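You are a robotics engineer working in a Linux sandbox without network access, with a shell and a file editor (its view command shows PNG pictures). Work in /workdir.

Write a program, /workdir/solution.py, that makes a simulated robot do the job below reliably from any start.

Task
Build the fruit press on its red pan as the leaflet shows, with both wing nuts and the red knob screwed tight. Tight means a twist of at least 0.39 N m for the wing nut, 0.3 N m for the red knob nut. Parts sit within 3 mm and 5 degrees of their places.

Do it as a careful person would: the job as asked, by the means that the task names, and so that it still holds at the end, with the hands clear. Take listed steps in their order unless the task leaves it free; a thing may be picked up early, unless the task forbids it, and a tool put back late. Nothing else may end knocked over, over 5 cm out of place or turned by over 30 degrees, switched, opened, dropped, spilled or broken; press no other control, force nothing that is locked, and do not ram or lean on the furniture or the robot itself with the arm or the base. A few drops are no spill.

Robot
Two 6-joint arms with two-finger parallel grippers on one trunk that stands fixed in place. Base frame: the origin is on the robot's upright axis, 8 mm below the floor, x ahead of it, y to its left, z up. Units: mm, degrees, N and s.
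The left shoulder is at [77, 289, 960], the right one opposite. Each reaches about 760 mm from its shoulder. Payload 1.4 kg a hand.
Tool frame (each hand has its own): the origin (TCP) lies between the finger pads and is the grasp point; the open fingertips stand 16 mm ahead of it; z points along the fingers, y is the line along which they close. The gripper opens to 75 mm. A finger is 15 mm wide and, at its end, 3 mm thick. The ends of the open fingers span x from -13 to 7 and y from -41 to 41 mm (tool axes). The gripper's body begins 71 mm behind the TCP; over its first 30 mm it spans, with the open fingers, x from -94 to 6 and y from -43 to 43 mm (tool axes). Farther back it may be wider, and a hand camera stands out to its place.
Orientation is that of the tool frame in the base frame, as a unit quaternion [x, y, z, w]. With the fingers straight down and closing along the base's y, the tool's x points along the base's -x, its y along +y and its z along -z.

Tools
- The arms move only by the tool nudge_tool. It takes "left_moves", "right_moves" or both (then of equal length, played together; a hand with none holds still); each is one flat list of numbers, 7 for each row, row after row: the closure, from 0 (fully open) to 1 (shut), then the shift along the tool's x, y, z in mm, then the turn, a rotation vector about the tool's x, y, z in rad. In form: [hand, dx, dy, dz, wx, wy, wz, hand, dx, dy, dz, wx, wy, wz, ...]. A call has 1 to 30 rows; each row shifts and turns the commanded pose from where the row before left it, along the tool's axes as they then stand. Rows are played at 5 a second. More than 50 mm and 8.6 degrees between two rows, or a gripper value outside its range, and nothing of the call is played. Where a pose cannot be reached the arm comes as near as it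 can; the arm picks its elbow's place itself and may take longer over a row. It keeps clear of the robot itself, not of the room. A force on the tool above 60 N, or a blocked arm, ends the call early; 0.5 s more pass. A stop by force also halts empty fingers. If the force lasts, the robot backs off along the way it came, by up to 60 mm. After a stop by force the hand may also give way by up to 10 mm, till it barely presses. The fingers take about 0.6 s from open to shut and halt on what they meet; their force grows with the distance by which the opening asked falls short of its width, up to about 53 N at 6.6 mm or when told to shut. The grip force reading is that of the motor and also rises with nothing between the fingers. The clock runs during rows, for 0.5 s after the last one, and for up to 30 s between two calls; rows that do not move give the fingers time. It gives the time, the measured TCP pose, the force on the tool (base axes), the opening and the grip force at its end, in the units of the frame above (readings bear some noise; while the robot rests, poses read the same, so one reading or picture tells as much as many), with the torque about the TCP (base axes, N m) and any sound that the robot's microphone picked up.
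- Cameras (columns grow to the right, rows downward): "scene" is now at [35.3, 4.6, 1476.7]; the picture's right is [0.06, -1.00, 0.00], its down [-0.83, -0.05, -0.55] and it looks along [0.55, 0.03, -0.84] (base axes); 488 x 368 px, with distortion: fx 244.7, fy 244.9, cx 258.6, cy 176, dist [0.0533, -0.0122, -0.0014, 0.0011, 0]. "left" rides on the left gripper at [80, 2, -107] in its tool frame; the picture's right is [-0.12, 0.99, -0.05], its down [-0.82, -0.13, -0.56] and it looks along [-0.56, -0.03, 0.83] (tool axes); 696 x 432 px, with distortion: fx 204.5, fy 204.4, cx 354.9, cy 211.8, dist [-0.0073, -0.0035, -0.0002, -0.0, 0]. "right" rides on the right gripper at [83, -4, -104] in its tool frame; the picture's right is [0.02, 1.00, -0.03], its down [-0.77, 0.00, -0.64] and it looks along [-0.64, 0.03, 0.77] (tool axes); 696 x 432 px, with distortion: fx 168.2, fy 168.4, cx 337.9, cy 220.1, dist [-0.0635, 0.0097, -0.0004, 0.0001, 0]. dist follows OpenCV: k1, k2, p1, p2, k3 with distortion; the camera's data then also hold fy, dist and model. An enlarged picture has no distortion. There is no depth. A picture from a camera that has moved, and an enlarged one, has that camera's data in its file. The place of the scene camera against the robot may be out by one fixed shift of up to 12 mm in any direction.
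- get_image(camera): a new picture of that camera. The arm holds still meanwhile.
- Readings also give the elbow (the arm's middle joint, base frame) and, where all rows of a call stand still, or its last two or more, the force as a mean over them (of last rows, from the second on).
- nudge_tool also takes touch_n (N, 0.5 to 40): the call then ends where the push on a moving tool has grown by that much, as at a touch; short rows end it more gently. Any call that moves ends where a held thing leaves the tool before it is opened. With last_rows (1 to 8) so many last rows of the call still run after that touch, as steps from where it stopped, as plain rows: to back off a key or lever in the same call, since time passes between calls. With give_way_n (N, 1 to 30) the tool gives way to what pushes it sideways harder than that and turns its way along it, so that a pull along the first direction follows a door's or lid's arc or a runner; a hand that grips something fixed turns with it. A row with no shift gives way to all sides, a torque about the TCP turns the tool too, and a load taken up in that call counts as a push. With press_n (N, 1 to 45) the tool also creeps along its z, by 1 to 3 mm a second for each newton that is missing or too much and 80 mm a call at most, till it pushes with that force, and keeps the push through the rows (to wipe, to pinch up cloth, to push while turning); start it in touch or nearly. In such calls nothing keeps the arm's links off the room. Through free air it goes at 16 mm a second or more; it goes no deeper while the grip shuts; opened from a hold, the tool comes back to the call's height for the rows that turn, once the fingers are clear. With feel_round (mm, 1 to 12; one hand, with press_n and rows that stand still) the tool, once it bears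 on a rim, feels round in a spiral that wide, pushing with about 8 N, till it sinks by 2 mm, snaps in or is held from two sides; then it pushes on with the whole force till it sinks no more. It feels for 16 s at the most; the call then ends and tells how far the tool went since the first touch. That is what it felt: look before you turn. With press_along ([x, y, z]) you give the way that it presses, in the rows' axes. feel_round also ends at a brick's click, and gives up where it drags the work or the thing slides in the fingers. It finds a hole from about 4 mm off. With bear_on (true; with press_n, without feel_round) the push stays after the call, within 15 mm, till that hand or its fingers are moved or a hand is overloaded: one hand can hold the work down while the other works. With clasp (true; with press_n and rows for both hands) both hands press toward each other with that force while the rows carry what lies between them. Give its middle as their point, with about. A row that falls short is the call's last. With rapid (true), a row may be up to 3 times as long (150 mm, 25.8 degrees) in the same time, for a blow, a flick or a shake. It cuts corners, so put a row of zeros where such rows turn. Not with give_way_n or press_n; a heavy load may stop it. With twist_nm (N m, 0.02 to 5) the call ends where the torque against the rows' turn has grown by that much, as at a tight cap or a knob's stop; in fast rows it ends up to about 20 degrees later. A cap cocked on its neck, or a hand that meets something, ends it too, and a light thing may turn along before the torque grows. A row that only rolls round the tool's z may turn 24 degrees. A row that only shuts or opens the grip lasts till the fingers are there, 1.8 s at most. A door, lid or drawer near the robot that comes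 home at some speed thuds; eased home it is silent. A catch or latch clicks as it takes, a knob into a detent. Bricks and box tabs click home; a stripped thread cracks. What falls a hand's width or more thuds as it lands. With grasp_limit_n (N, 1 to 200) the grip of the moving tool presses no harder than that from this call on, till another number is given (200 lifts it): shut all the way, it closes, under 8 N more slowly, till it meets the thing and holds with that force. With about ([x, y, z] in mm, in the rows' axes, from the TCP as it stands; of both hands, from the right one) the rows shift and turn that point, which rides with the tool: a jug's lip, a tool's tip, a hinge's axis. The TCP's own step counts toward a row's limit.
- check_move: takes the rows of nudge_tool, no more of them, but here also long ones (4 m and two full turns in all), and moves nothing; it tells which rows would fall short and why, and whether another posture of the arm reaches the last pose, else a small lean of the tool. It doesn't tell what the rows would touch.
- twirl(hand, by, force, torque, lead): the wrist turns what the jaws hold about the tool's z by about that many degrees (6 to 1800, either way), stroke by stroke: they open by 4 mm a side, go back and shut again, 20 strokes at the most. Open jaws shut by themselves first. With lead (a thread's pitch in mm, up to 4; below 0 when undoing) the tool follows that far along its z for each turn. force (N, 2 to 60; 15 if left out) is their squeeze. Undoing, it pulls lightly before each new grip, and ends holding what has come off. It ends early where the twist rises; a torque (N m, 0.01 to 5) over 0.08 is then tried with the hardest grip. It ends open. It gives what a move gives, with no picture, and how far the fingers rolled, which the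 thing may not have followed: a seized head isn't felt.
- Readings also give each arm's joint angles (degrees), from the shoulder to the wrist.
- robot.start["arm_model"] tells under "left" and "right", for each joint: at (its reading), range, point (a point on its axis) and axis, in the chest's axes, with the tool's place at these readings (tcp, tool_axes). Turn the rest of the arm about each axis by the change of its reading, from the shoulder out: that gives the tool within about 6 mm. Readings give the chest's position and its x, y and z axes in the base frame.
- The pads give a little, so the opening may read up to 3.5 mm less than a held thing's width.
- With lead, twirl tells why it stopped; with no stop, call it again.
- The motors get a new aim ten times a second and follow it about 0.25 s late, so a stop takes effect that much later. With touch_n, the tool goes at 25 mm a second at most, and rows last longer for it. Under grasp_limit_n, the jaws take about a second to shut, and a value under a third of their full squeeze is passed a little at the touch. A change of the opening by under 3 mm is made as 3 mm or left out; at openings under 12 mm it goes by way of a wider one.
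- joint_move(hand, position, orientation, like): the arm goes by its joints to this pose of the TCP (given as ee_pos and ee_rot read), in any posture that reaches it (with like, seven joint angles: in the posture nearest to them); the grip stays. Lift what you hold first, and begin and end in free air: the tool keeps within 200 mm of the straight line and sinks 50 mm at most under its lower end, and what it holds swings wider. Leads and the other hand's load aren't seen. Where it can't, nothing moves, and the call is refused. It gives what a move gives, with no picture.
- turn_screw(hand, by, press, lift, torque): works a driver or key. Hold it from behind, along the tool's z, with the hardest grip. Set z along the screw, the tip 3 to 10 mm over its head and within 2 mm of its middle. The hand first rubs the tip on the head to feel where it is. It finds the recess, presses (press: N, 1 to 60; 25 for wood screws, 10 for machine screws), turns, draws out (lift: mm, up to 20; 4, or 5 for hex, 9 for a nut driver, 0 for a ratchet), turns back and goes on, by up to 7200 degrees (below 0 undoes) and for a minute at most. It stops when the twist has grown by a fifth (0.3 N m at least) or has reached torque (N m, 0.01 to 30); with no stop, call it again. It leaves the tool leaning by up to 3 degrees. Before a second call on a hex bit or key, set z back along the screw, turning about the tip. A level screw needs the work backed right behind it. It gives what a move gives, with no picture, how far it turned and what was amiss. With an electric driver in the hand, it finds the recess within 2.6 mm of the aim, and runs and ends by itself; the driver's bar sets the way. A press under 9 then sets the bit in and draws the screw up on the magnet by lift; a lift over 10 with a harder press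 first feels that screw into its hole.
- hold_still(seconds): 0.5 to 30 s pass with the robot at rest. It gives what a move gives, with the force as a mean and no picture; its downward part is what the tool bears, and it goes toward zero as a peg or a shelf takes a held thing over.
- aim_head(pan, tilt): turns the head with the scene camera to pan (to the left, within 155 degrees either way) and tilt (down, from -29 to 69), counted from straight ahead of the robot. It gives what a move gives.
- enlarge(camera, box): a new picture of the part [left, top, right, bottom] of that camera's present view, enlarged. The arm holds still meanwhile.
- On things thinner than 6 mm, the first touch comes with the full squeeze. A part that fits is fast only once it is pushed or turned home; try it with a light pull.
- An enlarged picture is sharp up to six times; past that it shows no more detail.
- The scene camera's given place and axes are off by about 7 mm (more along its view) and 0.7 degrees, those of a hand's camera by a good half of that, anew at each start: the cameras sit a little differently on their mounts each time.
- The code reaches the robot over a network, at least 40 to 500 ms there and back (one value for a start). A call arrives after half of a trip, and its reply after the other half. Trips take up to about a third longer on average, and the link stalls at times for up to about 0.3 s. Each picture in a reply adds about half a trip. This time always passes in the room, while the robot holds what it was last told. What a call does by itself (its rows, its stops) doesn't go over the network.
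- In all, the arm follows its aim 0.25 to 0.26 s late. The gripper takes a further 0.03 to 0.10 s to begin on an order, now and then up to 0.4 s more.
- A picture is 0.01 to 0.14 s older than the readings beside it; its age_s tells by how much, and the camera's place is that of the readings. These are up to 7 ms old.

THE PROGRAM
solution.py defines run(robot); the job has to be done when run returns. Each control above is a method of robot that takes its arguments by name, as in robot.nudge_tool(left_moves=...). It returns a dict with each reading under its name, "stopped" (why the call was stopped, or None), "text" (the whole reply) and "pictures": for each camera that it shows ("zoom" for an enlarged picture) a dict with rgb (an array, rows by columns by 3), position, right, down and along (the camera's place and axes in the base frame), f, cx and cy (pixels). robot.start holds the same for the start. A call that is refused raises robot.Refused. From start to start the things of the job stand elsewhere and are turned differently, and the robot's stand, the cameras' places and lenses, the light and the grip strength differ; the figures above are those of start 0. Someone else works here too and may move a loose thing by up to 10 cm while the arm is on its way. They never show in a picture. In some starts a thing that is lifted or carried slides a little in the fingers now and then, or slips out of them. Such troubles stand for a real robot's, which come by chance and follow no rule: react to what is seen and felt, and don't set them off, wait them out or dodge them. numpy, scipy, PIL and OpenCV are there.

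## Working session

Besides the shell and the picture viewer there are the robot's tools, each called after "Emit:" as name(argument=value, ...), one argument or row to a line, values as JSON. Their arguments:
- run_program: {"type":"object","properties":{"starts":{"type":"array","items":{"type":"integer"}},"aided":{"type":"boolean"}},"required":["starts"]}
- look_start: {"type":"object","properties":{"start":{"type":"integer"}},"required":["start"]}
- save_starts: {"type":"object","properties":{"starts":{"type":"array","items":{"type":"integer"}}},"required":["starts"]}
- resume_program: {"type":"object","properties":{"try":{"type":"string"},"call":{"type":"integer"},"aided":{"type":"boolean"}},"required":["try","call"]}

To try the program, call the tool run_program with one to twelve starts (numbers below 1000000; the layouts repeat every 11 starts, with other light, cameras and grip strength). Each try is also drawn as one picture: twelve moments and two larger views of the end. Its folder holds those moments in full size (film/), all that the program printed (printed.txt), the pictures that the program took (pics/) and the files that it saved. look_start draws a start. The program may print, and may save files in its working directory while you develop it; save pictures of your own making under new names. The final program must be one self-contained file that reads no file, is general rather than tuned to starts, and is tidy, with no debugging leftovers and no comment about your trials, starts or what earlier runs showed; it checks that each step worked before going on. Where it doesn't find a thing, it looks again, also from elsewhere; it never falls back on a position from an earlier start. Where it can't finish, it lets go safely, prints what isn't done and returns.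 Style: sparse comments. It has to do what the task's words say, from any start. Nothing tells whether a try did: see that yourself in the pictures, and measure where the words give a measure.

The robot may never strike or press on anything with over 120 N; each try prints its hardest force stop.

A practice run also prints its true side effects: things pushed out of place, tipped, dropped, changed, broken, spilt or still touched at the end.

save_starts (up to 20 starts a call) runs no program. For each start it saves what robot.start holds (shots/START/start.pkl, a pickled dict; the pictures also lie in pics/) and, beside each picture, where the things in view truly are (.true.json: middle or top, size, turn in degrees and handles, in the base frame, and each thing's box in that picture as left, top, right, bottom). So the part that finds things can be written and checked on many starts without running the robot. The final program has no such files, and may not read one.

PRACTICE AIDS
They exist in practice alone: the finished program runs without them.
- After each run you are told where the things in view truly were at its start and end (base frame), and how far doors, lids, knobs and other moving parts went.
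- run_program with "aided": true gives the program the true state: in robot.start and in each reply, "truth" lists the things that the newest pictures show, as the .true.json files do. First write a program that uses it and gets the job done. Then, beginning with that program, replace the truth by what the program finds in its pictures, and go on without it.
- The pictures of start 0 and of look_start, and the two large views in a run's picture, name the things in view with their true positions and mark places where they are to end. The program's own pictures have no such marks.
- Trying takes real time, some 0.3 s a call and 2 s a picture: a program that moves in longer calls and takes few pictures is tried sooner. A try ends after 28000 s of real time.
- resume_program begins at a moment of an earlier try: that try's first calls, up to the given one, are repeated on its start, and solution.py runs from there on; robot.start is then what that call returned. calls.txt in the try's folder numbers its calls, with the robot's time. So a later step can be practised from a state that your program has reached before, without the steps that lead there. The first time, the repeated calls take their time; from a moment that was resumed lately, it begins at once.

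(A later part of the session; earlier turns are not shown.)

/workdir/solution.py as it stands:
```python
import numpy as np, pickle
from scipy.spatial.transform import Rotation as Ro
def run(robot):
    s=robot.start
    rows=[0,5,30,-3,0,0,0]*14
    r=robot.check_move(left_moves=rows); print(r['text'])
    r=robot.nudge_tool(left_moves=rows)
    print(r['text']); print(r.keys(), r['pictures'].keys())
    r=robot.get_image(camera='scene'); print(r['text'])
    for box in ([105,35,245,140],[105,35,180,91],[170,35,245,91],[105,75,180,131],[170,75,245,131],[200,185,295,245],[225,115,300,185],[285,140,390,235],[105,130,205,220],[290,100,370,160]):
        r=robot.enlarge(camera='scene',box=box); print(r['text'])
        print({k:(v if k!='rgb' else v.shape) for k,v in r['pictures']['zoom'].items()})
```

Emit:
run_program(
  starts=[0],
  aided=true,
)

```text
start 0: the program ran to its end; ended at 4 s after 13 calls; force stops 0; side effects: none; picture: runs/003_start0/film.png
truly, at the start (base frame, mm): press pan middle [570.0, 83.0, 839.0], turned -96.0 degrees; foot ring middle [574.0, 381.0, 762.0], turned -129.0 degrees; oak stave middle [499.0, -147.0, 800.0], turned -137.0 degrees; oak stave middle [573.0, -178.0, 800.0], turned -81.0 degrees; oak stave middle [472.0, -121.0, 800.0], turned 86.0 degrees; oak stave middle [688.0, -291.0, 795.0], turned 127.0 degrees; oak stave middle [663.0, -112.0, 795.0], turned 3.0 degrees; oak stave middle [727.0, -131.0, 795.0], turned -101.0 degrees; oak stave middle [772.0, -175.0, 795.0], turned 62.0 degrees; oak stave middle [678.0, -192.0, 795.0], turned 173.0 degrees; long sleeve middle [522.0, -255.0, 783.0], turned 155.0 degrees; short sleeve middle [468.0, -259.0, 774.0], turned -105.0 degrees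; long sleeve middle [487.0, -203.0, 783.0], turned -140.0 degrees; short sleeve middle [477.0, -321.0, 774.0], turned -8.0 degrees; top hoop middle [414.0, 365.0, 762.0], turned -92.0 degrees; press plate middle [408.0, -158.0, 815.0], turned 114.0 degrees
truly, at the end (base frame, mm): press pan middle [570.0, 83.0, 839.0], turned -96.0 degrees; foot ring middle [574.0, 381.0, 762.0], turned -129.0 degrees; oak stave middle [499.0, -147.0, 800.0], turned -137.0 degrees; oak stave middle [573.0, -178.0, 800.0], turned -81.0 degrees; oak stave middle [472.0, -121.0, 800.0], turned 86.0 degrees; oak stave middle [688.0, -291.0, 795.0], turned 127.0 degrees; oak stave middle [663.0, -112.0, 795.0], turned 3.0 degrees; oak stave middle [727.0, -131.0, 795.0], turned -101.0 degrees; oak stave middle [772.0, -175.0, 795.0], turned 62.0 degrees; oak stave middle [678.0, -192.0, 795.0], turned 173.0 degrees; long sleeve middle [522.0, -255.0, 783.0], turned 155.0 degrees; short sleeve middle [468.0, -259.0, 774.0], turned -105.0 degrees; long sleeve middle [487.0, -203.0, 783.0], turned -140.0 degrees; short sleeve middle [477.0, -321.0, 774.0], turned -8.0 degrees; top hoop middle [414.0, 365.0, 762.0], turned -92.0 degrees; press plate middle [408.0, -158.0, 815.0], turned 114.0 degrees
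 'f': 1630.6, 'cx': 1001.6, 'cy': 921.6, 'age_s': 0.027, 'rgb': (372, 488, 3)}
6.58 times; it has an f, cx and cy of its own
{'position': array([  35.3,    4.7, 1476.7]), 'right': array([ 0.0573, -0.9984,  0.    ]), 'down': array([-0.8338, -0.0479, -0.55  ]), 'along': array([ 0.5491,  0.0315, -0.8352]), 'f': 1610.8, 'cx': 576.4, 'cy': 917.3, 'age_s': 0.02, 'rgb': (372, 488, 3)}
6.66 times; it has an f, cx and cy of its own
{'position': array([  35.3,    4.6, 1476.7]), 'right': array([ 0.0573, -0.9984,  0.    ]), 'down': array([-0.8338, -0.0479, -0.55  ]), 'along': array([ 0.5491,  0.0315, -0.8352]), 'f': 1630.6, 'cx': 1004.9, 'cy': 664.0, 'age_s': 0.033, 'rgb': (372, 488, 3)}
6.56 times; it has an f, cx and cy of its own
{'position': array([  35.3,    4.6, 1476.7]), 'right': array([ 0.0573, -0.9984,  0.    ]), 'down': array([-0.8338, -0.0479, -0.55  ]), 'along': array([ 0.5491,  0.0315, -0.8352]), 'f': 1605.5, 'cx': 576.7, 'cy': 659.8, 'age_s': 0.047, 'rgb': (372, 488, 3)}
5.15 times; it has an f, cx and cy of its own
{'position': array([  35.3,    4.6, 1476.7]), 'right': array([ 0.0573, -0.9984,  0.    ]), 'down': array([-0.8338, -0.0479, -0.55  ]), 'along': array([ 0.5491,  0.0315, -0.8352]), 'f': 1259.7, 'cx': 300.9, 'cy': -14.0, 'age_s': 0.05, 'rgb': (372, 488, 3)}
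5.34 times; it has an f, cx and cy of its own
{'position': array([  35.3,    4.6, 1476.7]), 'right': array([ 0.0573, -0.9984,  0.    ]), 'down': array([-0.8338, -0.0479, -0.55  ]), 'along': array([ 0.5491,  0.0315, -0.8352]), 'f': 1307.4, 'cx': 223.3, 'cy': 324.2, 'age_s': 0.04, 'rgb': (372, 488, 3)}
3.94 times; it has an f, cx and cy of its own
{'position': array([  35.3,    4.6, 1476.7]), 'right': array([ 0.0573, -0.9984,  0.    ]), 'down': array([-0.8338, -0.0479, -0.55  ]), 'along': array([ 0.5491,  0.0315, -0.8352]), 'f': 963.0, 'cx': -62.5, 'cy': 140.9, 'age_s': 0.02, 'rgb': (372, 488, 3)}
4.15 times; it has an f, cx and cy of its own
{'position': array([  35.3,    4.6, 1476.7]), 'right': array([ 0.0573, -0.9984,  0.    ]), 'down': array([-0.8338, -0.0479, -0.55  ]), 'along': array([ 0.5491,  0.0315, -0.8352]), 'f': 1016.7, 'cx': 668.8, 'cy': 190.0, 'age_s': 0.023, 'rgb': (372, 488, 3)}
6.19 times; it has an f, cx and cy of its own
{'position': array([  35.3,    4.6, 1476.7]), 'right': array([ 0.0573, -0.9984,  0.    ]), 'down': array([-0.8338, -0.0479, -0.55  ]), 'along': array([ 0.5491,  0.0315, -0.8352]), 'f': 1513.7, 'cx': -192.9, 'cy': 467.9, 'age_s': 0.037, 'rgb': (372, 488, 3)}
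```

```bash
cd /workdir; ls -R runs/003_start0 | head -80; cat runs/003_start0/printed.txt | head -50; cat runs/003_start0/calls.txt
```

```text
runs/003_start0:
calls.txt
film
film.png
pics
printed.txt
solution.py

runs/003_start0/film:
00_0s.png
01_0s.png
02_0s.png
03_3s.png
04_3s.png
05_3s.png
06_3s.png
07_3s.png
08_3s.png
09_4s.png
10_4s.png
11_4s.png

runs/003_start0/pics:
000_left.json
000_left.png
000_right.json
000_right.png
000_scene.json
000_scene.png
003_scene.json
003_scene.png
004_zoom.json
004_zoom.png
005_zoom.json
005_zoom.png
006_zoom.json
006_zoom.png
007_zoom.json
007_zoom.png
008_zoom.json
008_zoom.png
009_zoom.json
009_zoom.png
010_zoom.json
010_zoom.png
011_zoom.json
011_zoom.png
012_zoom.json
012_zoom.png
013_zoom.json
013_zoom.png
every row is in reach
time_s: 3.4
left_ee_pos: [242.3, 534.9, 1018.5]
left_ee_rot: [0.001, 1.0, 0.003, -0.004]
left_ft_force: [-0.8, -1.1, -0.4]
left_ft_torque: [0.01, 0.04, 0.03]
left_width: 75.0
left_gripper_force: 0.0
left_joint angles: [-45.7, 12.6, 0.0, 81.8, 85.7, 90.6, -45.9]
left_elbow: [114.1, 356.1, 1218.1]
right_ee_pos: [251.4, -476.9, 975.0]
right_ee_rot: [0.0, 1.0, -0.007, 0.001]
right_ft_force: [-0.2, -0.4, 0.2]
right_ft_torque: [-0.01, -0.06, -0.06]
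right_width: 75.0
right_gripper_force: 0.0
right_joint angles: [-36.6, 4.3, 0.0, 101.2, 73.9, 90.6, -36.6]
right_elbow: [92.0, -324.0, 1222.9]
left joints allow a turn about the tool's z of: [70.0, -170.0]
chest position: [0.1, -0.0, 960.1]
chest axes: [[1.0, 0.0, 0.0], [0.0, 1.0, 0.0], [0.0, 0.0, 1.0]]
head pan, tilt: [3.3, 56.6]
dict_keys(['stopped', 'text', 'time_s', 'left_ee_pos', 'left_ee_rot', 'left_ft_force', 'left_ft_torque', 'left_width', 'left_gripper_force', 'left_joint angles', 'left_elbow', 'right_ee_pos', 'right_ee_rot', 'right_ft_force', 'right_ft_torque', 'right_width', 'right_gripper_force', 'right_joint angles', 'right_elbow', "left joints allow a turn about the tool's z of", 'chest position', 'chest axes', 'head pan, tilt', 'truth', 'pictures']) dict_keys([])
taken
3.55 times; it has an f, cx and cy of its own
{'position': array([  35.3,    4.7, 1476.7]), 'right': array([ 0.0574, -0.9984,  0.    ]), 'down': array([-0.8338, -0.0479, -0.55  ]), 'along': array([ 0.5491,  0.0315, -0.8352]), 'f': 868.8, 'cx': 535.7, 'cy': 494.2, 'age_s': 0.047, 'rgb': (372, 488, 3)}
6.66 times; it has an f, cx and cy of its own
{'position': array([  35.3,    4.6, 1476.7]), 'right': array([ 0.0574, -0.9984,  0.    ]), 'down': array([-0.8338, -0.0479, -0.55  ]), 'along': array([ 0.5491,  0.0315, -0.8352]), 'f': 1630.6, 'cx': 1001.6, 'cy': 921.6, 'age_s': 0.027, 'rgb': (372, 488, 3)}
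6.58 times; it has an f, cx and cy of its own
{'position': array([  35.3,    4.7, 1476.7]), 'right': array([ 0.0573, -0.9984,  0.    ]), 'down': array([-0.8338, -0.0479, -0.55  ]), 'along': array([ 0.5491,  0.0315, -0.8352]), 'f': 1610.8, 'cx': 576.4, 'cy': 917.3, 'age_s': 0.02, 'rgb': (372, 488, 3)}
6.66 times; it has an f, cx and cy of its own
{'position': array([  35.3,    4.6, 1476.7]), 'right': array([ 0.0573, -0.9984,  0.    ]), 'down': array([-0.8338, -0.0479, -0.55  ]), 'along': array([ 0.5491,  0.0315, -0.8352]), 'f': 1630.6, 'cx': 1004.9, 'cy': 664.0, 'age_s': 0.033, 'rgb': (372, 488, 3)}
6.56 times; it has an f, cx and cy of its own
{'position': array([  35.3,    4.6, 1476.7]), 'right': array([ 0.0573, -0.9984,  0.    ]), 'down': array([-0.8338, -0.0479, -0.55  ]), 'along': array([ 0.5491,  0.0315, -0.8352]), 'f': 1605.5, 'cx': 576.7, 'cy': 659.8, 'age_s': 0.047, 'rgb': (372, 488, 3)}
5.15 times; it has an f, cx and cy of its own
{'position': array([  35.3,    4.6, 1476.7]), 'right': array([ 0.0573, -0.9984,  0.    ]), 'down': array([-0.8338, -0.0479, -0.55  ]), 'along': array([ 0.5491,  0.0315, -0.8352]), 'f': 1259.7, 'cx': 300.9, 'cy': -14.0, 'age_s': 0.05, 'rgb': (372, 488, 3)}
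5.34 times; it has an f, cx and cy of its own
{'position': array([  35.3,    4.6, 1476.7]), 'right': array([ 0.0573, -0.9984,  0.    ]), 'down': array([-0.8338, -0.0479, -0.55  ]), 'along': array([ 0.5491,  0.0315, -0.8352]), 'f': 1307.4, 'cx': 223.3, 'cy': 324.2, 'age_s': 0.04, 'rgb': (372, 488, 3)}
3.94 times; it has an f, cx and cy of its own
{'position': array([  35.3,    4.6, 1476.7]), 'right': array([ 0.0573, -0.9984,  0.    ]), 'down': array([-0.8338, -0.0479, -0.55  ]), 'along': array([ 0.5491,  0.0315, -0.8352]), 'f': 963.0, 'cx': -62.5, 'cy': 140.9, 'age_s': 0.02, 'rgb': (372, 488, 3)}
4.15 times; it has an f, cx and cy of its own
{'position': array([  35.3,    4.6, 1476.7]), 'right': array([ 0.0573, -0.9984,  0.    ]), 'down': array([-0.8338, -0.0479, -0.55  ]), 'along': array([ 0.5491,  0.0315, -0.8352]), 'f': 1016.7, 'cx': 668.8, 'cy': 190.0, 'age_s': 0.023, 'rgb': (372, 488, 3)}
6.19 times; it has an f, cx and cy of its own
{'position': array([  35.3,    4.6, 1476.7]), 'right': array([ 0.0573, -0.9984,  0.    ]), 'down': array([-0.8338, -0.0479, -0.55  ]), 'along': array([ 0.5491,  0.0315, -0.8352]), 'f': 1513.7, 'cx': -192.9, 'cy': 467.9, 'age_s': 0.037, 'rgb': (372, 488, 3)}
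1 0.1 s check_move
2 3.4 s nudge_tool
3 3.5 s get_image
4 3.5 s enlarge
5 3.6 s enlarge
6 3.7 s enlarge
7 3.8 s enlarge
8 3.8 s enlarge
9 3.9 s enlarge
10 4.0 s enlarge
11 4.1 s enlarge
12 4.2 s enlarge
13 4.2 s enlarge
```

View /workdir/runs/003_start0/film.png

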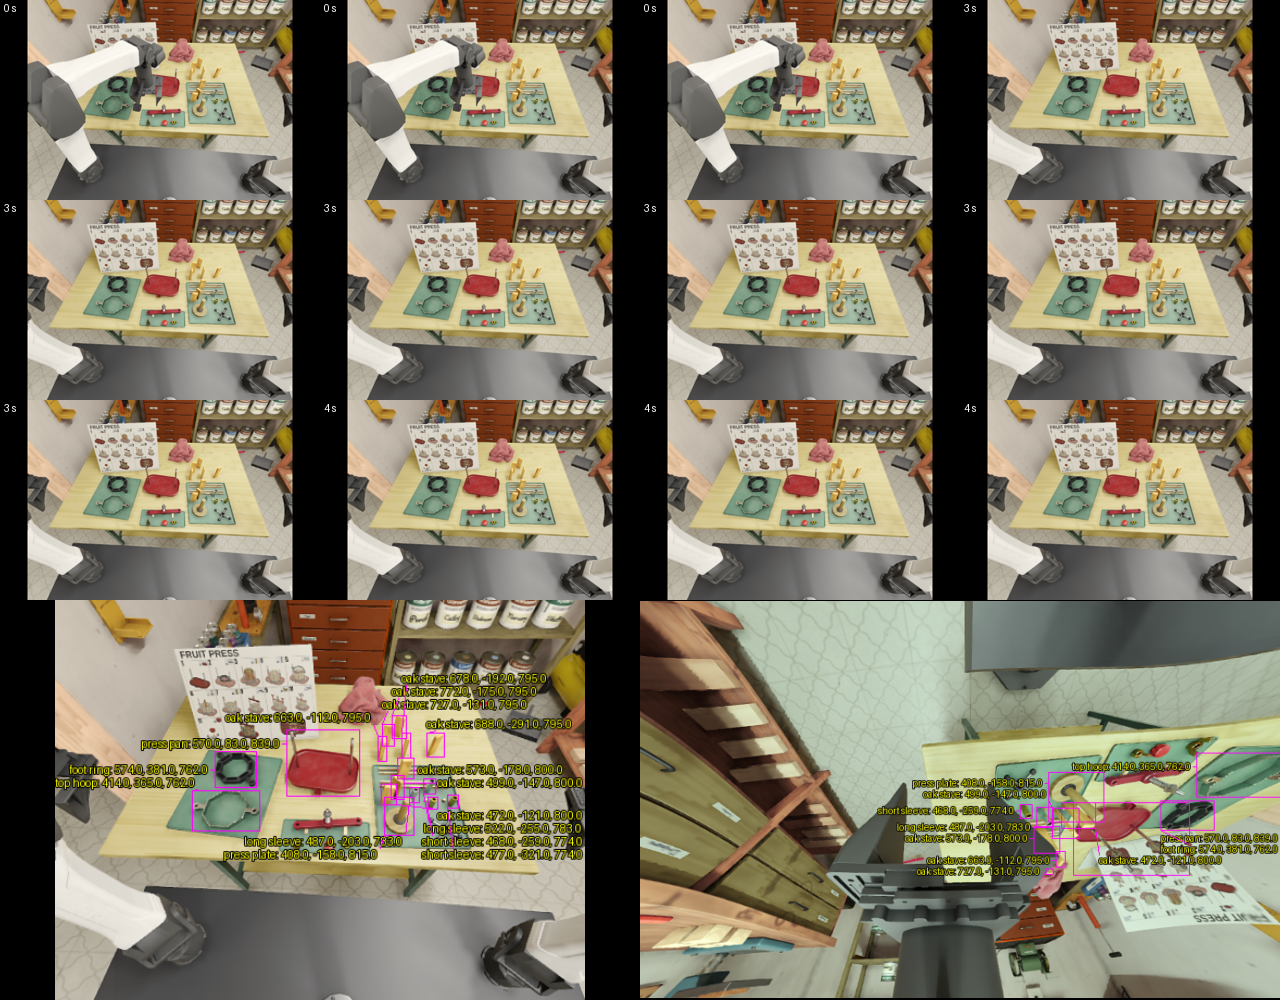

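```bash
cd /workdir; cat > mont.py <<'E'
import sys
from PIL import Image
def mont(files,out,cols=2,scale=1.0):
    ims=[Image.open(f).convert('RGB') for f in files]
    ims=[i.resize((int(i.width*scale),int(i.height*scale)),Image.LANCZOS) for i in ims]
    W=max(i.width for i in ims);H=max(i.height for i in ims)
    rows=(len(ims)+cols-1)//cols
    m=Image.new('RGB',(W*cols,H*rows))
    for j,i in enumerate(ims): m.paste(i,((j%cols)*W,(j//cols)*H))
    m.save(out)
if __name__=='__main__':
    mont(sys.argv[4:],sys.argv[1],int(sys.argv[2]),float(sys.argv[3]))
E
p=runs/003_start0/pics; python3 mont.py tmp/a.png 2 1.6 $p/00[5-8]_zoom.png;  python3 mont.py tmp/b.png 2 1.6 $p/009_zoom.png $p/01[0-2]_zoom.png
```

```text
(no output)
```

View /workdir/tmp/a.png

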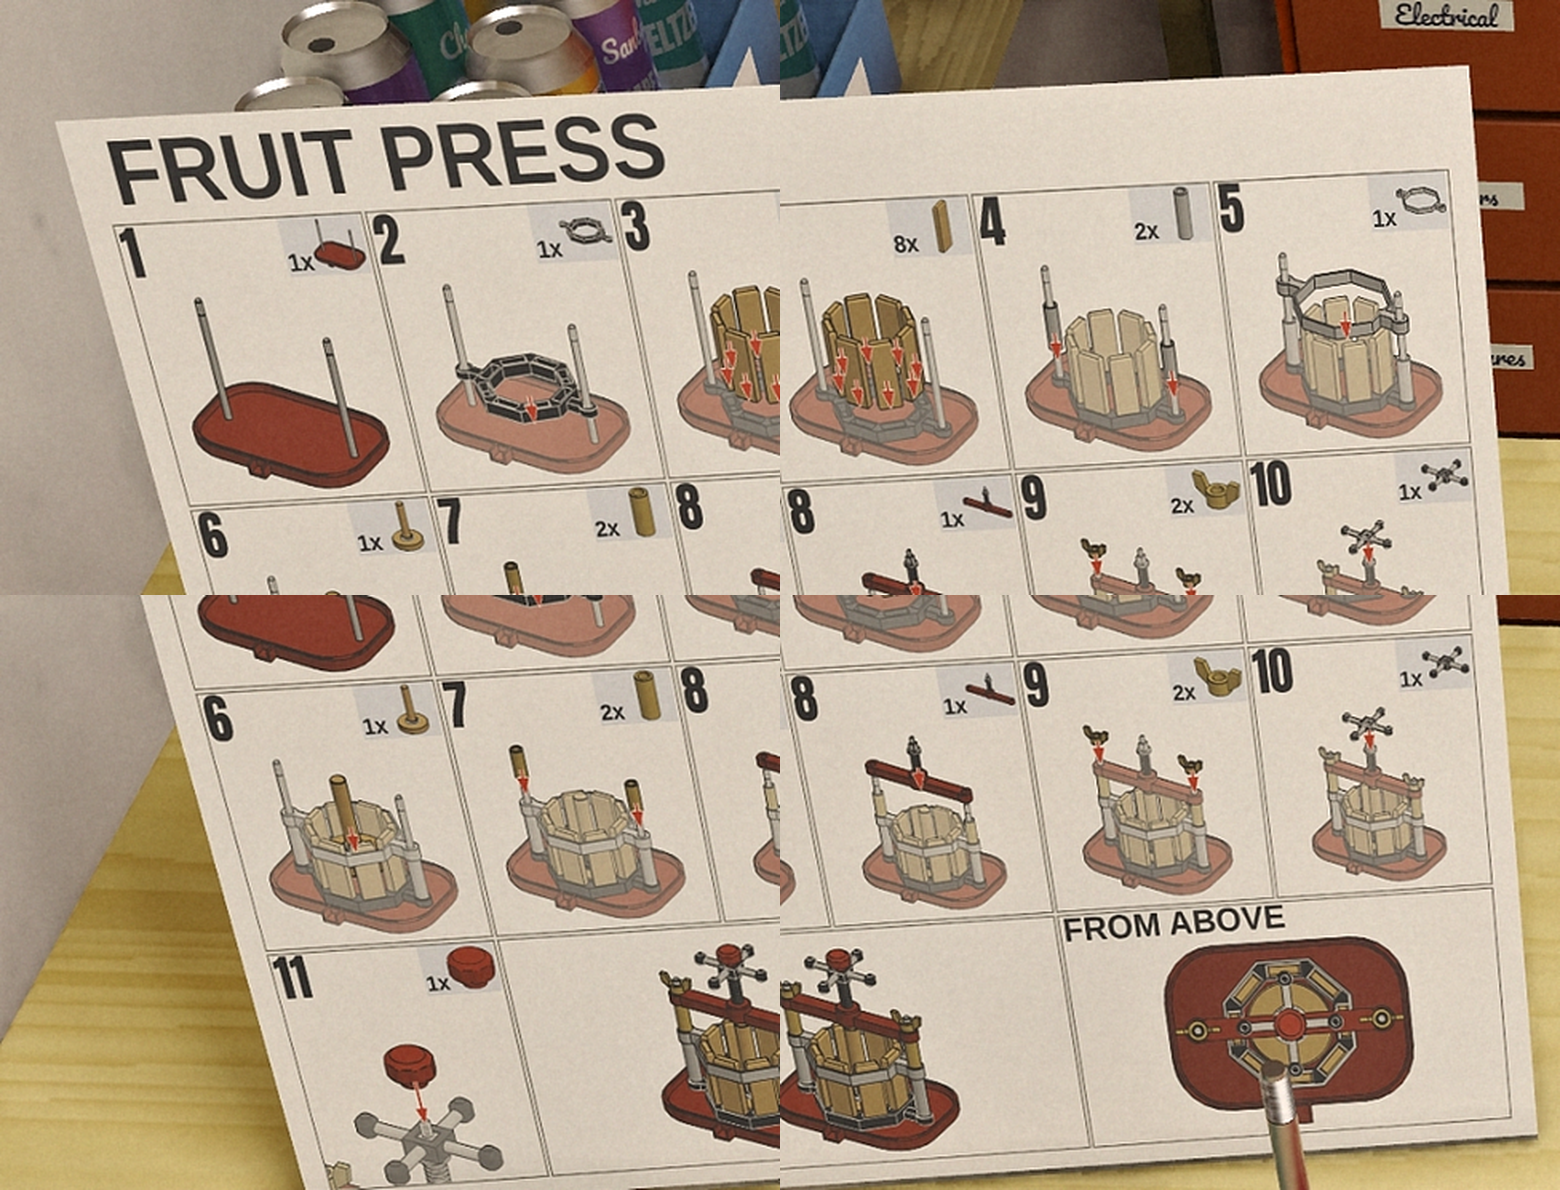

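View /workdir/tmp/b.png

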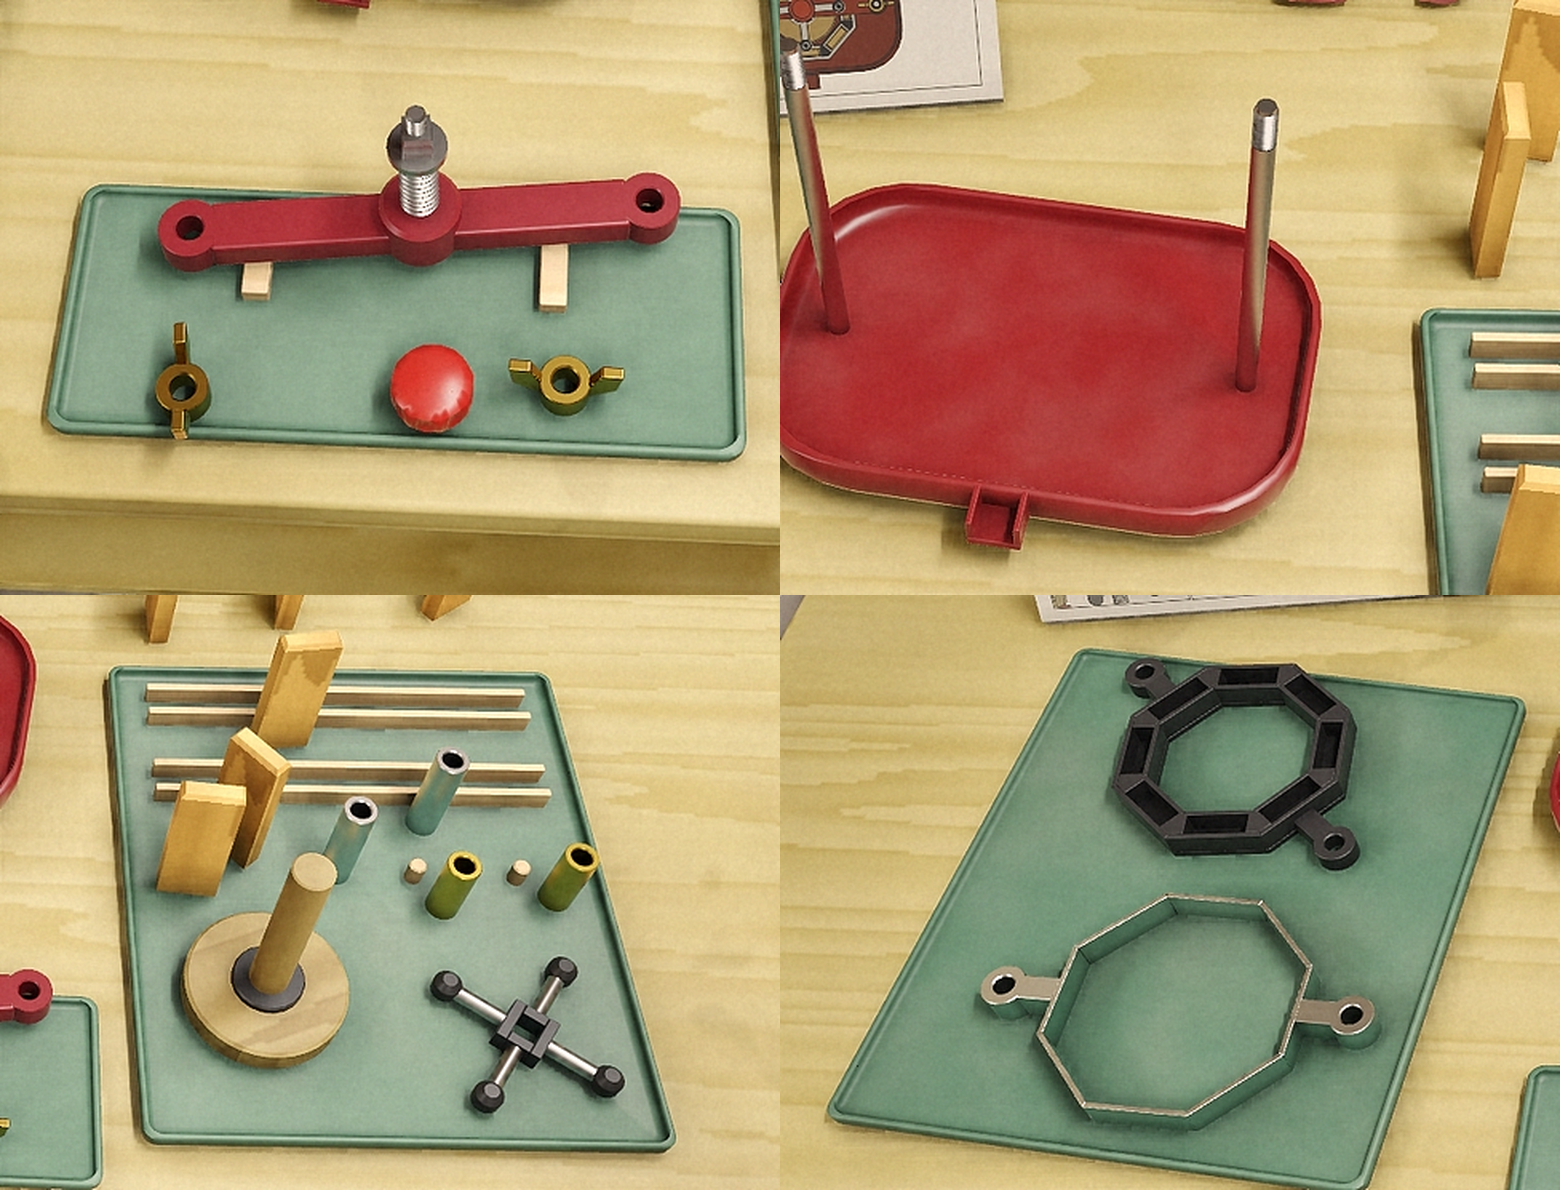

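```bash
cd /workdir; mkdir -p src
python3 - <<'E'
import pickle, numpy as np
np.set_printoptions(precision=2,suppress=True)
for i in range(11):
    d=pickle.load(open(f'/workdir/shots/{i}/start.pkl','rb'))
    for h in ('left','right'):
        m=d['arm_model'][h]; P=np.array(m['point']);A=np.array(m['axis']);at=m['at']
        T=np.array(m['tcp']);R=np.array(m['tool_axes'])
        n=A[1]; rad=np.cross(n,[0,0,1]); 
        f=lambda p: np.array([(p-P[0])@rad,p[2],(p-P[0])@n])
        u=f(P[3])-f(P[1]); v=f(P[4])-f(P[3])
        W=P[5]+A[5]*((P[6]-P[5])@A[5])
        w=f(W)-f(P[4])
        a=lambda u: np.degrees(np.arctan2(u[1],u[0]))
        print(i,h[0],P[0],f(P[1]),np.linalg.norm(u).round(1),np.linalg.norm(v).round(1),np.linalg.norm(w).round(1),'ang',(a(u)+at[1]).round(2),(a(v)+at[1]+at[3]).round(2),(a(w)+at[1]+at[3]+at[4]).round(2),R@(T-W),np.round(np.degrees(np.arctan2(rad[1],rad[0])),2),at[0],d['chest position'], 'tcpdiff',np.array(d[h+'_ee_pos'])-T-d['chest position'])
    for c in ('left','right','scene'):
        p=d['pictures'][c]
        if c!='scene':
            from scipy.spatial.transform import Rotation as Ro
            Rt=Ro.from_quat(d[c+'_ee_rot']).as_matrix()
            print('   ',c,Rt.T@(p['position']-np.array(d[c+'_ee_pos'])),Rt.T@p['along'],p['f'],p['cx'],p['cy'],p['rgb'].shape)
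        else: print('   ',c,p['position'],p['along'],p['f'],p['cx'],p['cy'],p['rgb'].shape,d['head pan, tilt'])
E
```

```text
0 l [ 60.  300.  -40.9] [19.95  0.   -0.01] 264.0 252.2 74.1 ang 89.98 103.78 89.99 [ 44.    -0.03 166.25] -32.06 32.06 [0.1, -0.0, 960.1] tcpdiff [-0.2  0.1 -0.1]
0 r [  60.  -300.   -40.9] [20.02  0.    0.07] 264.0 252.2 74.0 ang 90.0 103.77 90.01 [ 43.99  -0.05 166.24] -36.66 -36.66 [0.1, -0.0, 960.1] tcpdiff [-0.1  0.1 -0.1]
    left [  80.25    3.03 -108.2 ] [-0.56 -0.03  0.83] 204.5 354.9 211.8 (432, 696, 3)
    right [  82.89   -4.07 -104.72] [-0.64  0.03  0.77] 168.2 337.9 220.1 (432, 696, 3)
    scene [  35.3    4.6 1476.7] [ 0.55  0.03 -0.84] 244.7 258.6 176.0 (368, 488, 3) [3.3, 56.6]
1 l [ 60.  300.  -40.9] [19.99  0.   -0.05] 264.0 252.3 74.0 ang 90.0 103.75 90.01 [ 44.     0.   166.32] -51.17 51.17 [-0.1, -0.2, 960.1] tcpdiff [ 0.1  0.2 -0.1]
1 r [  60.  -300.   -40.9] [20.    0.    0.07] 264.0 252.2 74.0 ang 89.99 103.74 90.03 [ 43.96   0.07 166.26] -22.54 -22.54 [-0.1, -0.2, 960.1] tcpdiff [0.1 0.1 0. ]
    left [  80.41    6.71 -105.14] [-0.6  -0.01  0.8 ] 164.2 361.2 213.0 (432, 696, 3)
    right [  85.57  -13.25 -108.47] [-0.58 -0.01  0.82] 201.9 345.5 222.1 (432, 696, 3)
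    scene [  19.5  -29.1 1467.7] [ 0.41 -0.18 -0.89] 194.2 250.5 179.8 (368, 488, 3) [-23.9, 63.4]
2 l [ 60.  300.  -40.9] [19.94  0.   -0.03] 264.1 252.2 74.1 ang 89.99 103.75 90.04 [ 43.97   0.06 166.23] -53.27 53.27 [-0.0, 0.0, 960.2] tcpdiff [ 0.  -0.1 -0.1]
2 r [  60.  -300.   -40.9] [20.02  0.    0.04] 264.0 252.2 74.0 ang 90.0 103.75 90.02 [ 43.99  -0.02 166.32] -23.36 -23.36 [-0.0, 0.0, 960.2] tcpdiff [ 0.   0.  -0.2]
    left [  84.53   13.98 -106.92] [-0.61 -0.08  0.79] 207.3 338.9 211.7 (432, 696, 3)
    right [  82.63   -9.82 -105.15] [-0.55  0.09  0.83] 184.6 337.4 221.6 (432, 696, 3)
    scene [  30.   -20.2 1474. ] [ 0.5  -0.13 -0.85] 240.7 254.3 189.7 (368, 488, 3) [-14.9, 58.6]
3 l [ 60.  300.  -40.9] [19.96  0.   -0.04] 264.0 252.2 74.0 ang 89.99 103.76 90.06 [ 44.02  -0.02 166.25] -28.64 28.64 [0.1, 0.1, 960.1] tcpdiff [-0.2 -0.3  0. ]
3 r [  60.  -300.   -40.9] [19.98  0.    0.01] 264.0 252.2 74.1 ang 89.99 103.76 90.01 [ 44.09  -0.   166.28] -35.86 -35.86 [0.1, 0.1, 960.1] tcpdiff [-0.  -0.1 -0.1]
    left [  86.9    12.83 -107.05] [-0.67 -0.    0.74] 217.9 350.3 217.4 (432, 696, 3)
    right [  84.12   -4.53 -103.36] [-0.66  0.02  0.75] 282.3 331.7 205.1 (432, 696, 3)
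    scene [  39.2    5.2 1481. ] [ 0.59  0.04 -0.81] 191.1 249.3 186.6 (368, 488, 3) [3.5, 53.7]
4 l [ 60.  300.  -40.9] [20.03  0.   -0.05] 264.0 252.3 74.0 ang 90.01 103.76 90.03 [ 44.05  -0.01 166.27] -50.11 50.11 [0.1, -0.1, 959.9] tcpdiff [-0.2  0.3  0.1]
4 r [  60.  -300.   -40.9] [20.    0.    0.04] 264.0 252.2 74.1 ang 89.99 103.77 90.05 [ 44.01   0.04 166.24] -55.72 -55.72 [0.1, -0.1, 959.9] tcpdiff [-0.2  0.2  0.2]
    left [  83.73    8.22 -104.35] [-0.64 -0.04  0.77] 198.0 357.7 204.5 (432, 696, 3)
    right [  79.02   -6.83 -105.14] [-0.61 -0.    0.79] 154.7 344.8 203.0 (432, 696, 3)
    scene [  27.4  -15.9 1470.6] [ 0.47 -0.1  -0.88] 192.8 244.1 187.7 (368, 488, 3) [-12.2, 61.1]
5 l [ 60.  300.  -40.9] [20.01  0.   -0.  ] 264.0 252.2 74.0 ang 90.01 103.75 90.03 [ 44.05  -0.06 166.31] -54.56 54.56 [-0.0, 0.1, 960.1] tcpdiff [ 0.2 -0.2 -0.2]
5 r [  60.  -300.   -40.9] [20.03  0.   -0.01] 264.0 252.3 74.0 ang 90.0 103.75 89.97 [ 44.01   0.   166.33] -10.34 -10.34 [-0.0, 0.1, 960.1] tcpdiff [-0.1 -0.1  0. ]
    left [  82.12   10.27 -108.09] [-0.6  -0.02  0.8 ] 164.8 351.8 212.6 (432, 696, 3)
    right [  87.31  -11.02 -108.82] [-0.64  0.08  0.76] 162.5 342.8 214.8 (432, 696, 3)
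    scene [  30.7  -17.9 1474.1] [ 0.51 -0.12 -0.85] 214.3 251.6 189.8 (368, 488, 3) [-13.2, 58.5]
6 l [ 60.  300.  -40.9] [20.04  0.    0.  ] 264.0 252.2 74.0 ang 90.02 103.75 90.05 [ 44.03  -0.02 166.29] -52.5 52.5 [-0.1, 0.1, 960.0] tcpdiff [ 0.2 -0.2 -0.1]
6 r [  60.  -300.   -40.9] [20.02  0.   -0.02] 264.0 252.2 74.0 ang 89.99 103.75 90.06 [ 44.06   0.   166.32] -11.77 -11.77 [-0.1, 0.1, 960.0] tcpdiff [ 0.  -0.3 -0.1]
    left [  83.98   13.45 -107.09] [-0.57 -0.02  0.82] 235.3 338.6 221.7 (432, 696, 3)
    right [  83.7    -8.26 -105.8 ] [-0.63  0.12  0.76] 179.4 335.7 210.1 (432, 696, 3)
    scene [  28.4  -11.9 1470.9] [ 0.48 -0.08 -0.87] 203.9 258.6 183.6 (368, 488, 3) [-9.0, 60.9]
7 l [ 60.  300.  -40.9] [20.    0.    0.04] 264.0 252.2 74.0 ang 90.0 103.78 89.98 [ 43.97   0.01 166.27] -40.64 40.64 [-0.0, -0.1, 960.0] tcpdiff [ 0.2  0.3 -0.1]
7 r [  60.  -300.   -40.9] [19.98  0.    0.03] 264.0 252.2 73.9 ang 90.0 103.75 90.01 [ 43.98   0.04 166.32] -35.92 -35.92 [-0.0, -0.1, 960.0] tcpdiff [0.1 0.1 0. ]
    left [  80.98   12.22 -108.74] [-0.58 -0.1   0.81] 185.5 341.7 224.8 (432, 696, 3)
    right [  83.39   -2.78 -107.14] [-0.62  0.06  0.78] 252.4 331.7 212.7 (432, 696, 3)
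    scene [  40.1   22.8 1485.5] [ 0.61  0.16 -0.77] 226.1 234.8 187.6 (368, 488, 3) [14.9, 50.8]
8 l [ 60.  300.  -40.9] [19.95  0.   -0.01] 264.0 252.3 74.0 ang 89.99 103.76 90.01 [ 44.05  -0.   166.29] -42.95 42.95 [-0.0, 0.1, 960.1] tcpdiff [0.1 0.  0. ]
8 r [  60.  -300.   -40.9] [20.02  0.    0.03] 264.0 252.2 74.0 ang 90.0 103.78 90.04 [ 44.02  -0.03 166.31] 17.35 17.35 [-0.0, 0.1, 960.1] tcpdiff [ 0.  -0.2 -0. ]
    left [  82.47    6.13 -107.81] [-0.62 -0.    0.78] 219.8 332.1 212.6 (432, 696, 3)
    right [  87.33   -3.39 -107.16] [-0.56  0.02  0.83] 177.7 340.4 213.3 (432, 696, 3)
    scene [  34.7   11.1 1476.7] [ 0.54  0.07 -0.84] 191.9 248.6 188.0 (368, 488, 3) [7.8, 56.7]
9 l [ 60.  300.  -40.9] [20.02  0.   -0.03] 264.0 252.2 74.0 ang 89.99 103.76 90.04 [ 44.05   0.   166.3 ] -17.35 17.35 [-0.0, 0.0, 959.9] tcpdiff [-0.2  0.   0. ]
9 r [  60.  -300.   -40.9] [19.98  0.   -0.02] 264.0 252.2 73.9 ang 90.0 103.75 90.0 [ 44.04  -0.02 166.26] -31.66 -31.65 [-0.0, 0.0, 959.9] tcpdiff [ 0.   0.  -0.1]
    left [  84.32    9.3  -107.54] [-0.61 -0.12  0.78] 181.7 340.9 215.4 (432, 696, 3)
    right [  82.04  -10.84 -109.14] [-0.57  0.09  0.82] 175.6 353.4 224.0 (432, 696, 3)
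    scene [  28.1   17.7 1471.5] [ 0.48  0.11 -0.87] 236.8 245.0 179.7 (368, 488, 3) [13.5, 60.4]
10 l [ 60.  300.  -40.9] [19.98  0.   -0.05] 263.9 252.2 74.0 ang 90.01 103.77 90.06 [ 44.08   0.03 166.29] -29.88 29.88 [-0.1, -0.1, 960.1] tcpdiff [-0.1  0.2 -0.1]
10 r [  60.  -300.   -40.9] [20.03  0.    0.01] 264.0 252.3 74.1 ang 90.01 103.78 89.95 [ 43.94  -0.04 166.24] -33.01 -33.01 [-0.1, -0.1, 960.1] tcpdiff [0.1 0.1 0. ]
    left [  82.31    7.49 -105.75] [-0.67 -0.13  0.73] 321.8 342.3 211.9 (432, 696, 3)
    right [  86.58   -3.52 -106.54] [-0.55  0.08  0.83] 319.8 349.7 225.4 (432, 696, 3)
    scene [  30.7   16.  1473.7] [ 0.51  0.11 -0.86] 210.3 245.6 182.5 (368, 488, 3) [11.8, 58.9]
```

```bash
cd /workdir; cat > src/kin.py <<'E'
import numpy as np
from scipy.spatial.transform import Rotation

UP = np.array([0.0, 0.0, 1.0])
SIDE = {"left": -1.0, "right": 1.0}


def unit(v):
    v = np.asarray(v, float)
    return v / np.linalg.norm(v, axis=-1, keepdims=True)


def rot(vec):
    return Rotation.from_rotvec(vec).as_matrix()


def rotvec(mat):
    return Rotation.from_matrix(mat).as_rotvec()


def rot_x(a):
    c, s = np.cos(a), np.sin(a)
    return np.array([[1, 0, 0], [0, c, -s], [0, s, c]])


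def rot_y(a):
    c, s = np.cos(a), np.sin(a)
    return np.array([[c, 0, s], [0, 1, 0], [-s, 0, c]])


def rot_z(a):
    c, s = np.cos(a), np.sin(a)
    return np.array([[c, -s, 0], [s, c, 0], [0, 0, 1]])


def pose(p=(0, 0, 0), r=None):
    t = np.eye(4)
    t[:3, 3] = p
    if r is not None:
        t[:3, :3] = r
    return t


def inv(t):
    return pose(-t[:3, :3].T @ t[:3, 3], t[:3, :3].T)


def apply(t, pts):
    return np.asarray(pts, float) @ t[:3, :3].T + t[:3, 3]


def wrap(a, period=2 * np.pi):
    return (a + period / 2) % period - period / 2


UPPER, FORE, WRIST, REACH_Z, REACH_X = 264.0, 252.24, 74.0, 166.28, 44.02
BEND = np.radians(103.76)


def base_of(hand):
    return np.array([60.0, -300.0 * SIDE[hand], 960.0])


def chain(hand, q):
    """Tool pose, joint points and joint axes; q is in the right arm's convention."""
    out = np.array([np.cos(q[0]), np.sin(q[0]), 0.0])
    n = np.array([-out[1], out[0], 0.0])
    way = lambda a: np.cos(a) * out + np.sin(a) * UP
    p0 = base_of(hand)
    p1 = p0 + 20 * out
    p2 = p1 + UPPER * way(np.pi / 2 - q[1])
    p3 = p2 + FORE * way(BEND - q[1] - q[2])
    u = way(np.pi / 2 - q[1] - q[2] - q[3])
    p4 = p3 + WRIST * u
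    x = np.cross(n, u)
    r = np.column_stack([x, n, u]) @ rot_x(q[4]) @ rot_z(q[5])
    tool = pose(p4 + REACH_Z * r[:, 2] + REACH_X * r[:, 0], r)
    return tool, np.array([p0, p1, p2, p3, p4, p4]), np.array([UP, n, n, n, x, r[:, 2]])


def fk(hand, q):
    return chain(hand, q)[0]


def ik(hand, t):
    """Joint angles (elbow up) and the shoulder-to-wrist span."""
    r = t[:3, :3]
    w = t[:3, 3] - REACH_Z * r[:, 2] - REACH_X * r[:, 0] - base_of(hand)
    yaw = np.arctan2(w[1], w[0])
    c, s = np.cos(yaw), np.sin(yaw)
    z = r[:, 2]
    pitch = np.arctan2(z[2], c * z[0] + s * z[1])
    if pitch > np.pi / 2:
        pitch -= 2 * np.pi
    cp, sp = np.cos(pitch), np.sin(pitch)
    m = np.array([[c * sp, s * sp, -cp], [-s, c, 0], [c * cp, s * cp, sp]]) @ r
    a = np.hypot(w[0], w[1]) - 20 - WRIST * cp
    b = w[2] - WRIST * sp
    span = np.hypot(a, b)
    fold = np.arccos(np.clip((span ** 2 - UPPER ** 2 - FORE ** 2) / (2 * UPPER * FORE), -1, 1))
    rise = np.arctan2(b, a) + np.arctan2(FORE * np.sin(fold), UPPER + FORE * np.cos(fold))
    q1 = np.pi / 2 - rise
    q2 = BEND - q1 - rise + fold
    return np.array([yaw, q1, q2, np.pi / 2 - q1 - q2 - pitch,
                     np.arctan2(-m[1, 2], m[2, 2]), np.arctan2(-m[0, 1], m[0, 0])]), span


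def read_joints(hand, reply):
    a = np.radians(np.delete(reply[hand + "_joint angles"], 2))
    a[4] -= np.pi / 2
    a[[0, 4, 5]] *= SIDE[hand]
    return a


def read_pose(hand, reply):
    return pose(reply[hand + "_ee_pos"], Rotation.from_quat(reply[hand + "_ee_rot"]).as_matrix())


def leaning(azimuth, tilt):
    """Tool axes with the fingers leaning by tilt towards azimuth and closing level."""
    return rot_z(azimuth) @ rot_y(np.pi - tilt)
E
python3 - <<'E'
import sys; sys.path.insert(0,'/workdir/src')
from kin import *
import pickle
np.set_printoptions(precision=2,suppress=True)
for i in range(3):
    d=pickle.load(open(f'/workdir/shots/{i}/start.pkl','rb'))
    for h in ('left','right'):
        q=read_joints(h,d);T=read_pose(h,d)
        print(np.degrees(q),np.degrees(ik(h,T)[0]-q),(inv(T)@fk(h,q))[:3,3])
rng=np.random.default_rng(0)
for k in range(3):
    q=np.radians([rng.uniform(-60,60),rng.uniform(0,70),rng.uniform(30,120),rng.uniform(-60,80),rng.uniform(-70,70),rng.uniform(-110,110)])
    print(np.degrees(ik('left',fk('left',q))[0]-q))
print(leaning(0,0.5))
E
cat > tmp/t1.py <<'E'
import time
def run(robot):
    np.set_printoptions(precision=2,suppress=True,linewidth=200)
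    h='left'
    r=robot.start
    T=read_pose(h,r)
    def go(T1,n=None,tail=0,show=True):
        nonlocal T
        d=np.linalg.norm(T1[:3,3]-T[:3,3]); w=rotvec(T[:3,:3].T@T1[:3,:3])
        n=n or max(1,int(np.ceil(max(d/30,np.linalg.norm(w)/0.1))))
        rows=[];P=T
        for i in range(1,n+1):
            Q=pose(T[:3,3]+(T1[:3,3]-T[:3,3])*i/n,T[:3,:3]@rot(w*i/n))
            D=inv(P)@Q; rows+=[0,*D[:3,3],*rotvec(D[:3,:3])]; P=Q
        rows+=[0]*7*tail
        t0=time.time()
        r=robot.nudge_tool(left_moves=[float(x) for x in rows]); T=T1
        M=read_pose(h,r)
        print('t',r['time_s'],'real %.2f'%(time.time()-t0),'cmd',T[:3,3],'err',M[:3,3]-T[:3,3],np.degrees(rotvec(M[:3,:3]@T[:3,:3].T)),'dq',np.degrees(ik(h,M)[0]-ik(h,T)[0]),'F',r[h+'_ft_force'],r['stopped'])
        return r
    go(T);go(T)
    A=pose([520,150,980],leaning(-0.3,0.6))
    go(A); go(A); go(A,tail=3)
    for ax in range(3):
        for s in [1,1,1,1,1,1,-1,-1,-1,-1,-1,-1]:
            e=np.zeros(3);e[ax]=s
            go(pose(T[:3,3]+e,T[:3,:3]))
        print()
    for ax in range(3):
        for s in [10,-10,-10,10]:
            e=np.zeros(3);e[ax]=s
            go(pose(T[:3,3]+e,T[:3,:3]))
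        print()
    t0=time.time(); r=robot.hold_still(seconds=10); print(time.time()-t0, r['left_ee_pos'])
    t0=time.time(); r=robot.get_image(camera='left'); print(time.time()-t0,r.keys())
    t0=time.time(); r=robot.enlarge(camera='left',box=[200,50,500,250]); print(time.time()-t0)
    t0=time.time(); r=robot.enlarge(camera='scene',box=[200,185,295,245]); print(time.time()-t0, r.get('truth'))
E
cat src/kin.py tmp/t1.py > solution.py
```

```text
[-32.1  17.4  85.2  77.5   0.3 -31.9] [ 0.08 -0.03  0.   -0.06  0.11  0.11] [ 0.28 -0.05  0.17]
[-36.7   4.3 101.2  73.9   0.6 -36.6] [ 0.06  0.01  0.02 -0.   -0.02 -0.04] [ 0.19 -0.28 -0.14]
[-51.2  31.5  64.5  83.8   0.3 -51.1] [ 0.01  0.01 -0.09  0.01 -0.08  0.02] [0.4  0.01 0.24]
[-22.5   6.2  98.4  75.    0.2 -22.6] [-0.06  0.03 -0.08  0.1   0.03  0.04] [-0.24  0.26  0.24]
[-53.3  35.4  62.1  82.1   0.2 -53.1] [ 0.05  0.03 -0.05  0.05  0.07 -0.04] [ 0.09 -0.02  0.04]
[-23.4   0.9  92.4  86.9   0.7 -23.3] [ 0.06  0.04 -0.05  0.01  0.01  0.07] [ 0.29 -0.16  0.05]
[  0.  -0.   0. 360.   0.  -0.]
[-0.  0.  0. -0.  0. -0.]
[-0. -0.  0. -0. -0.  0.]
[[-0.88  0.    0.48]
 [ 0.    1.    0.  ]
 [-0.48  0.   -0.88]]
```

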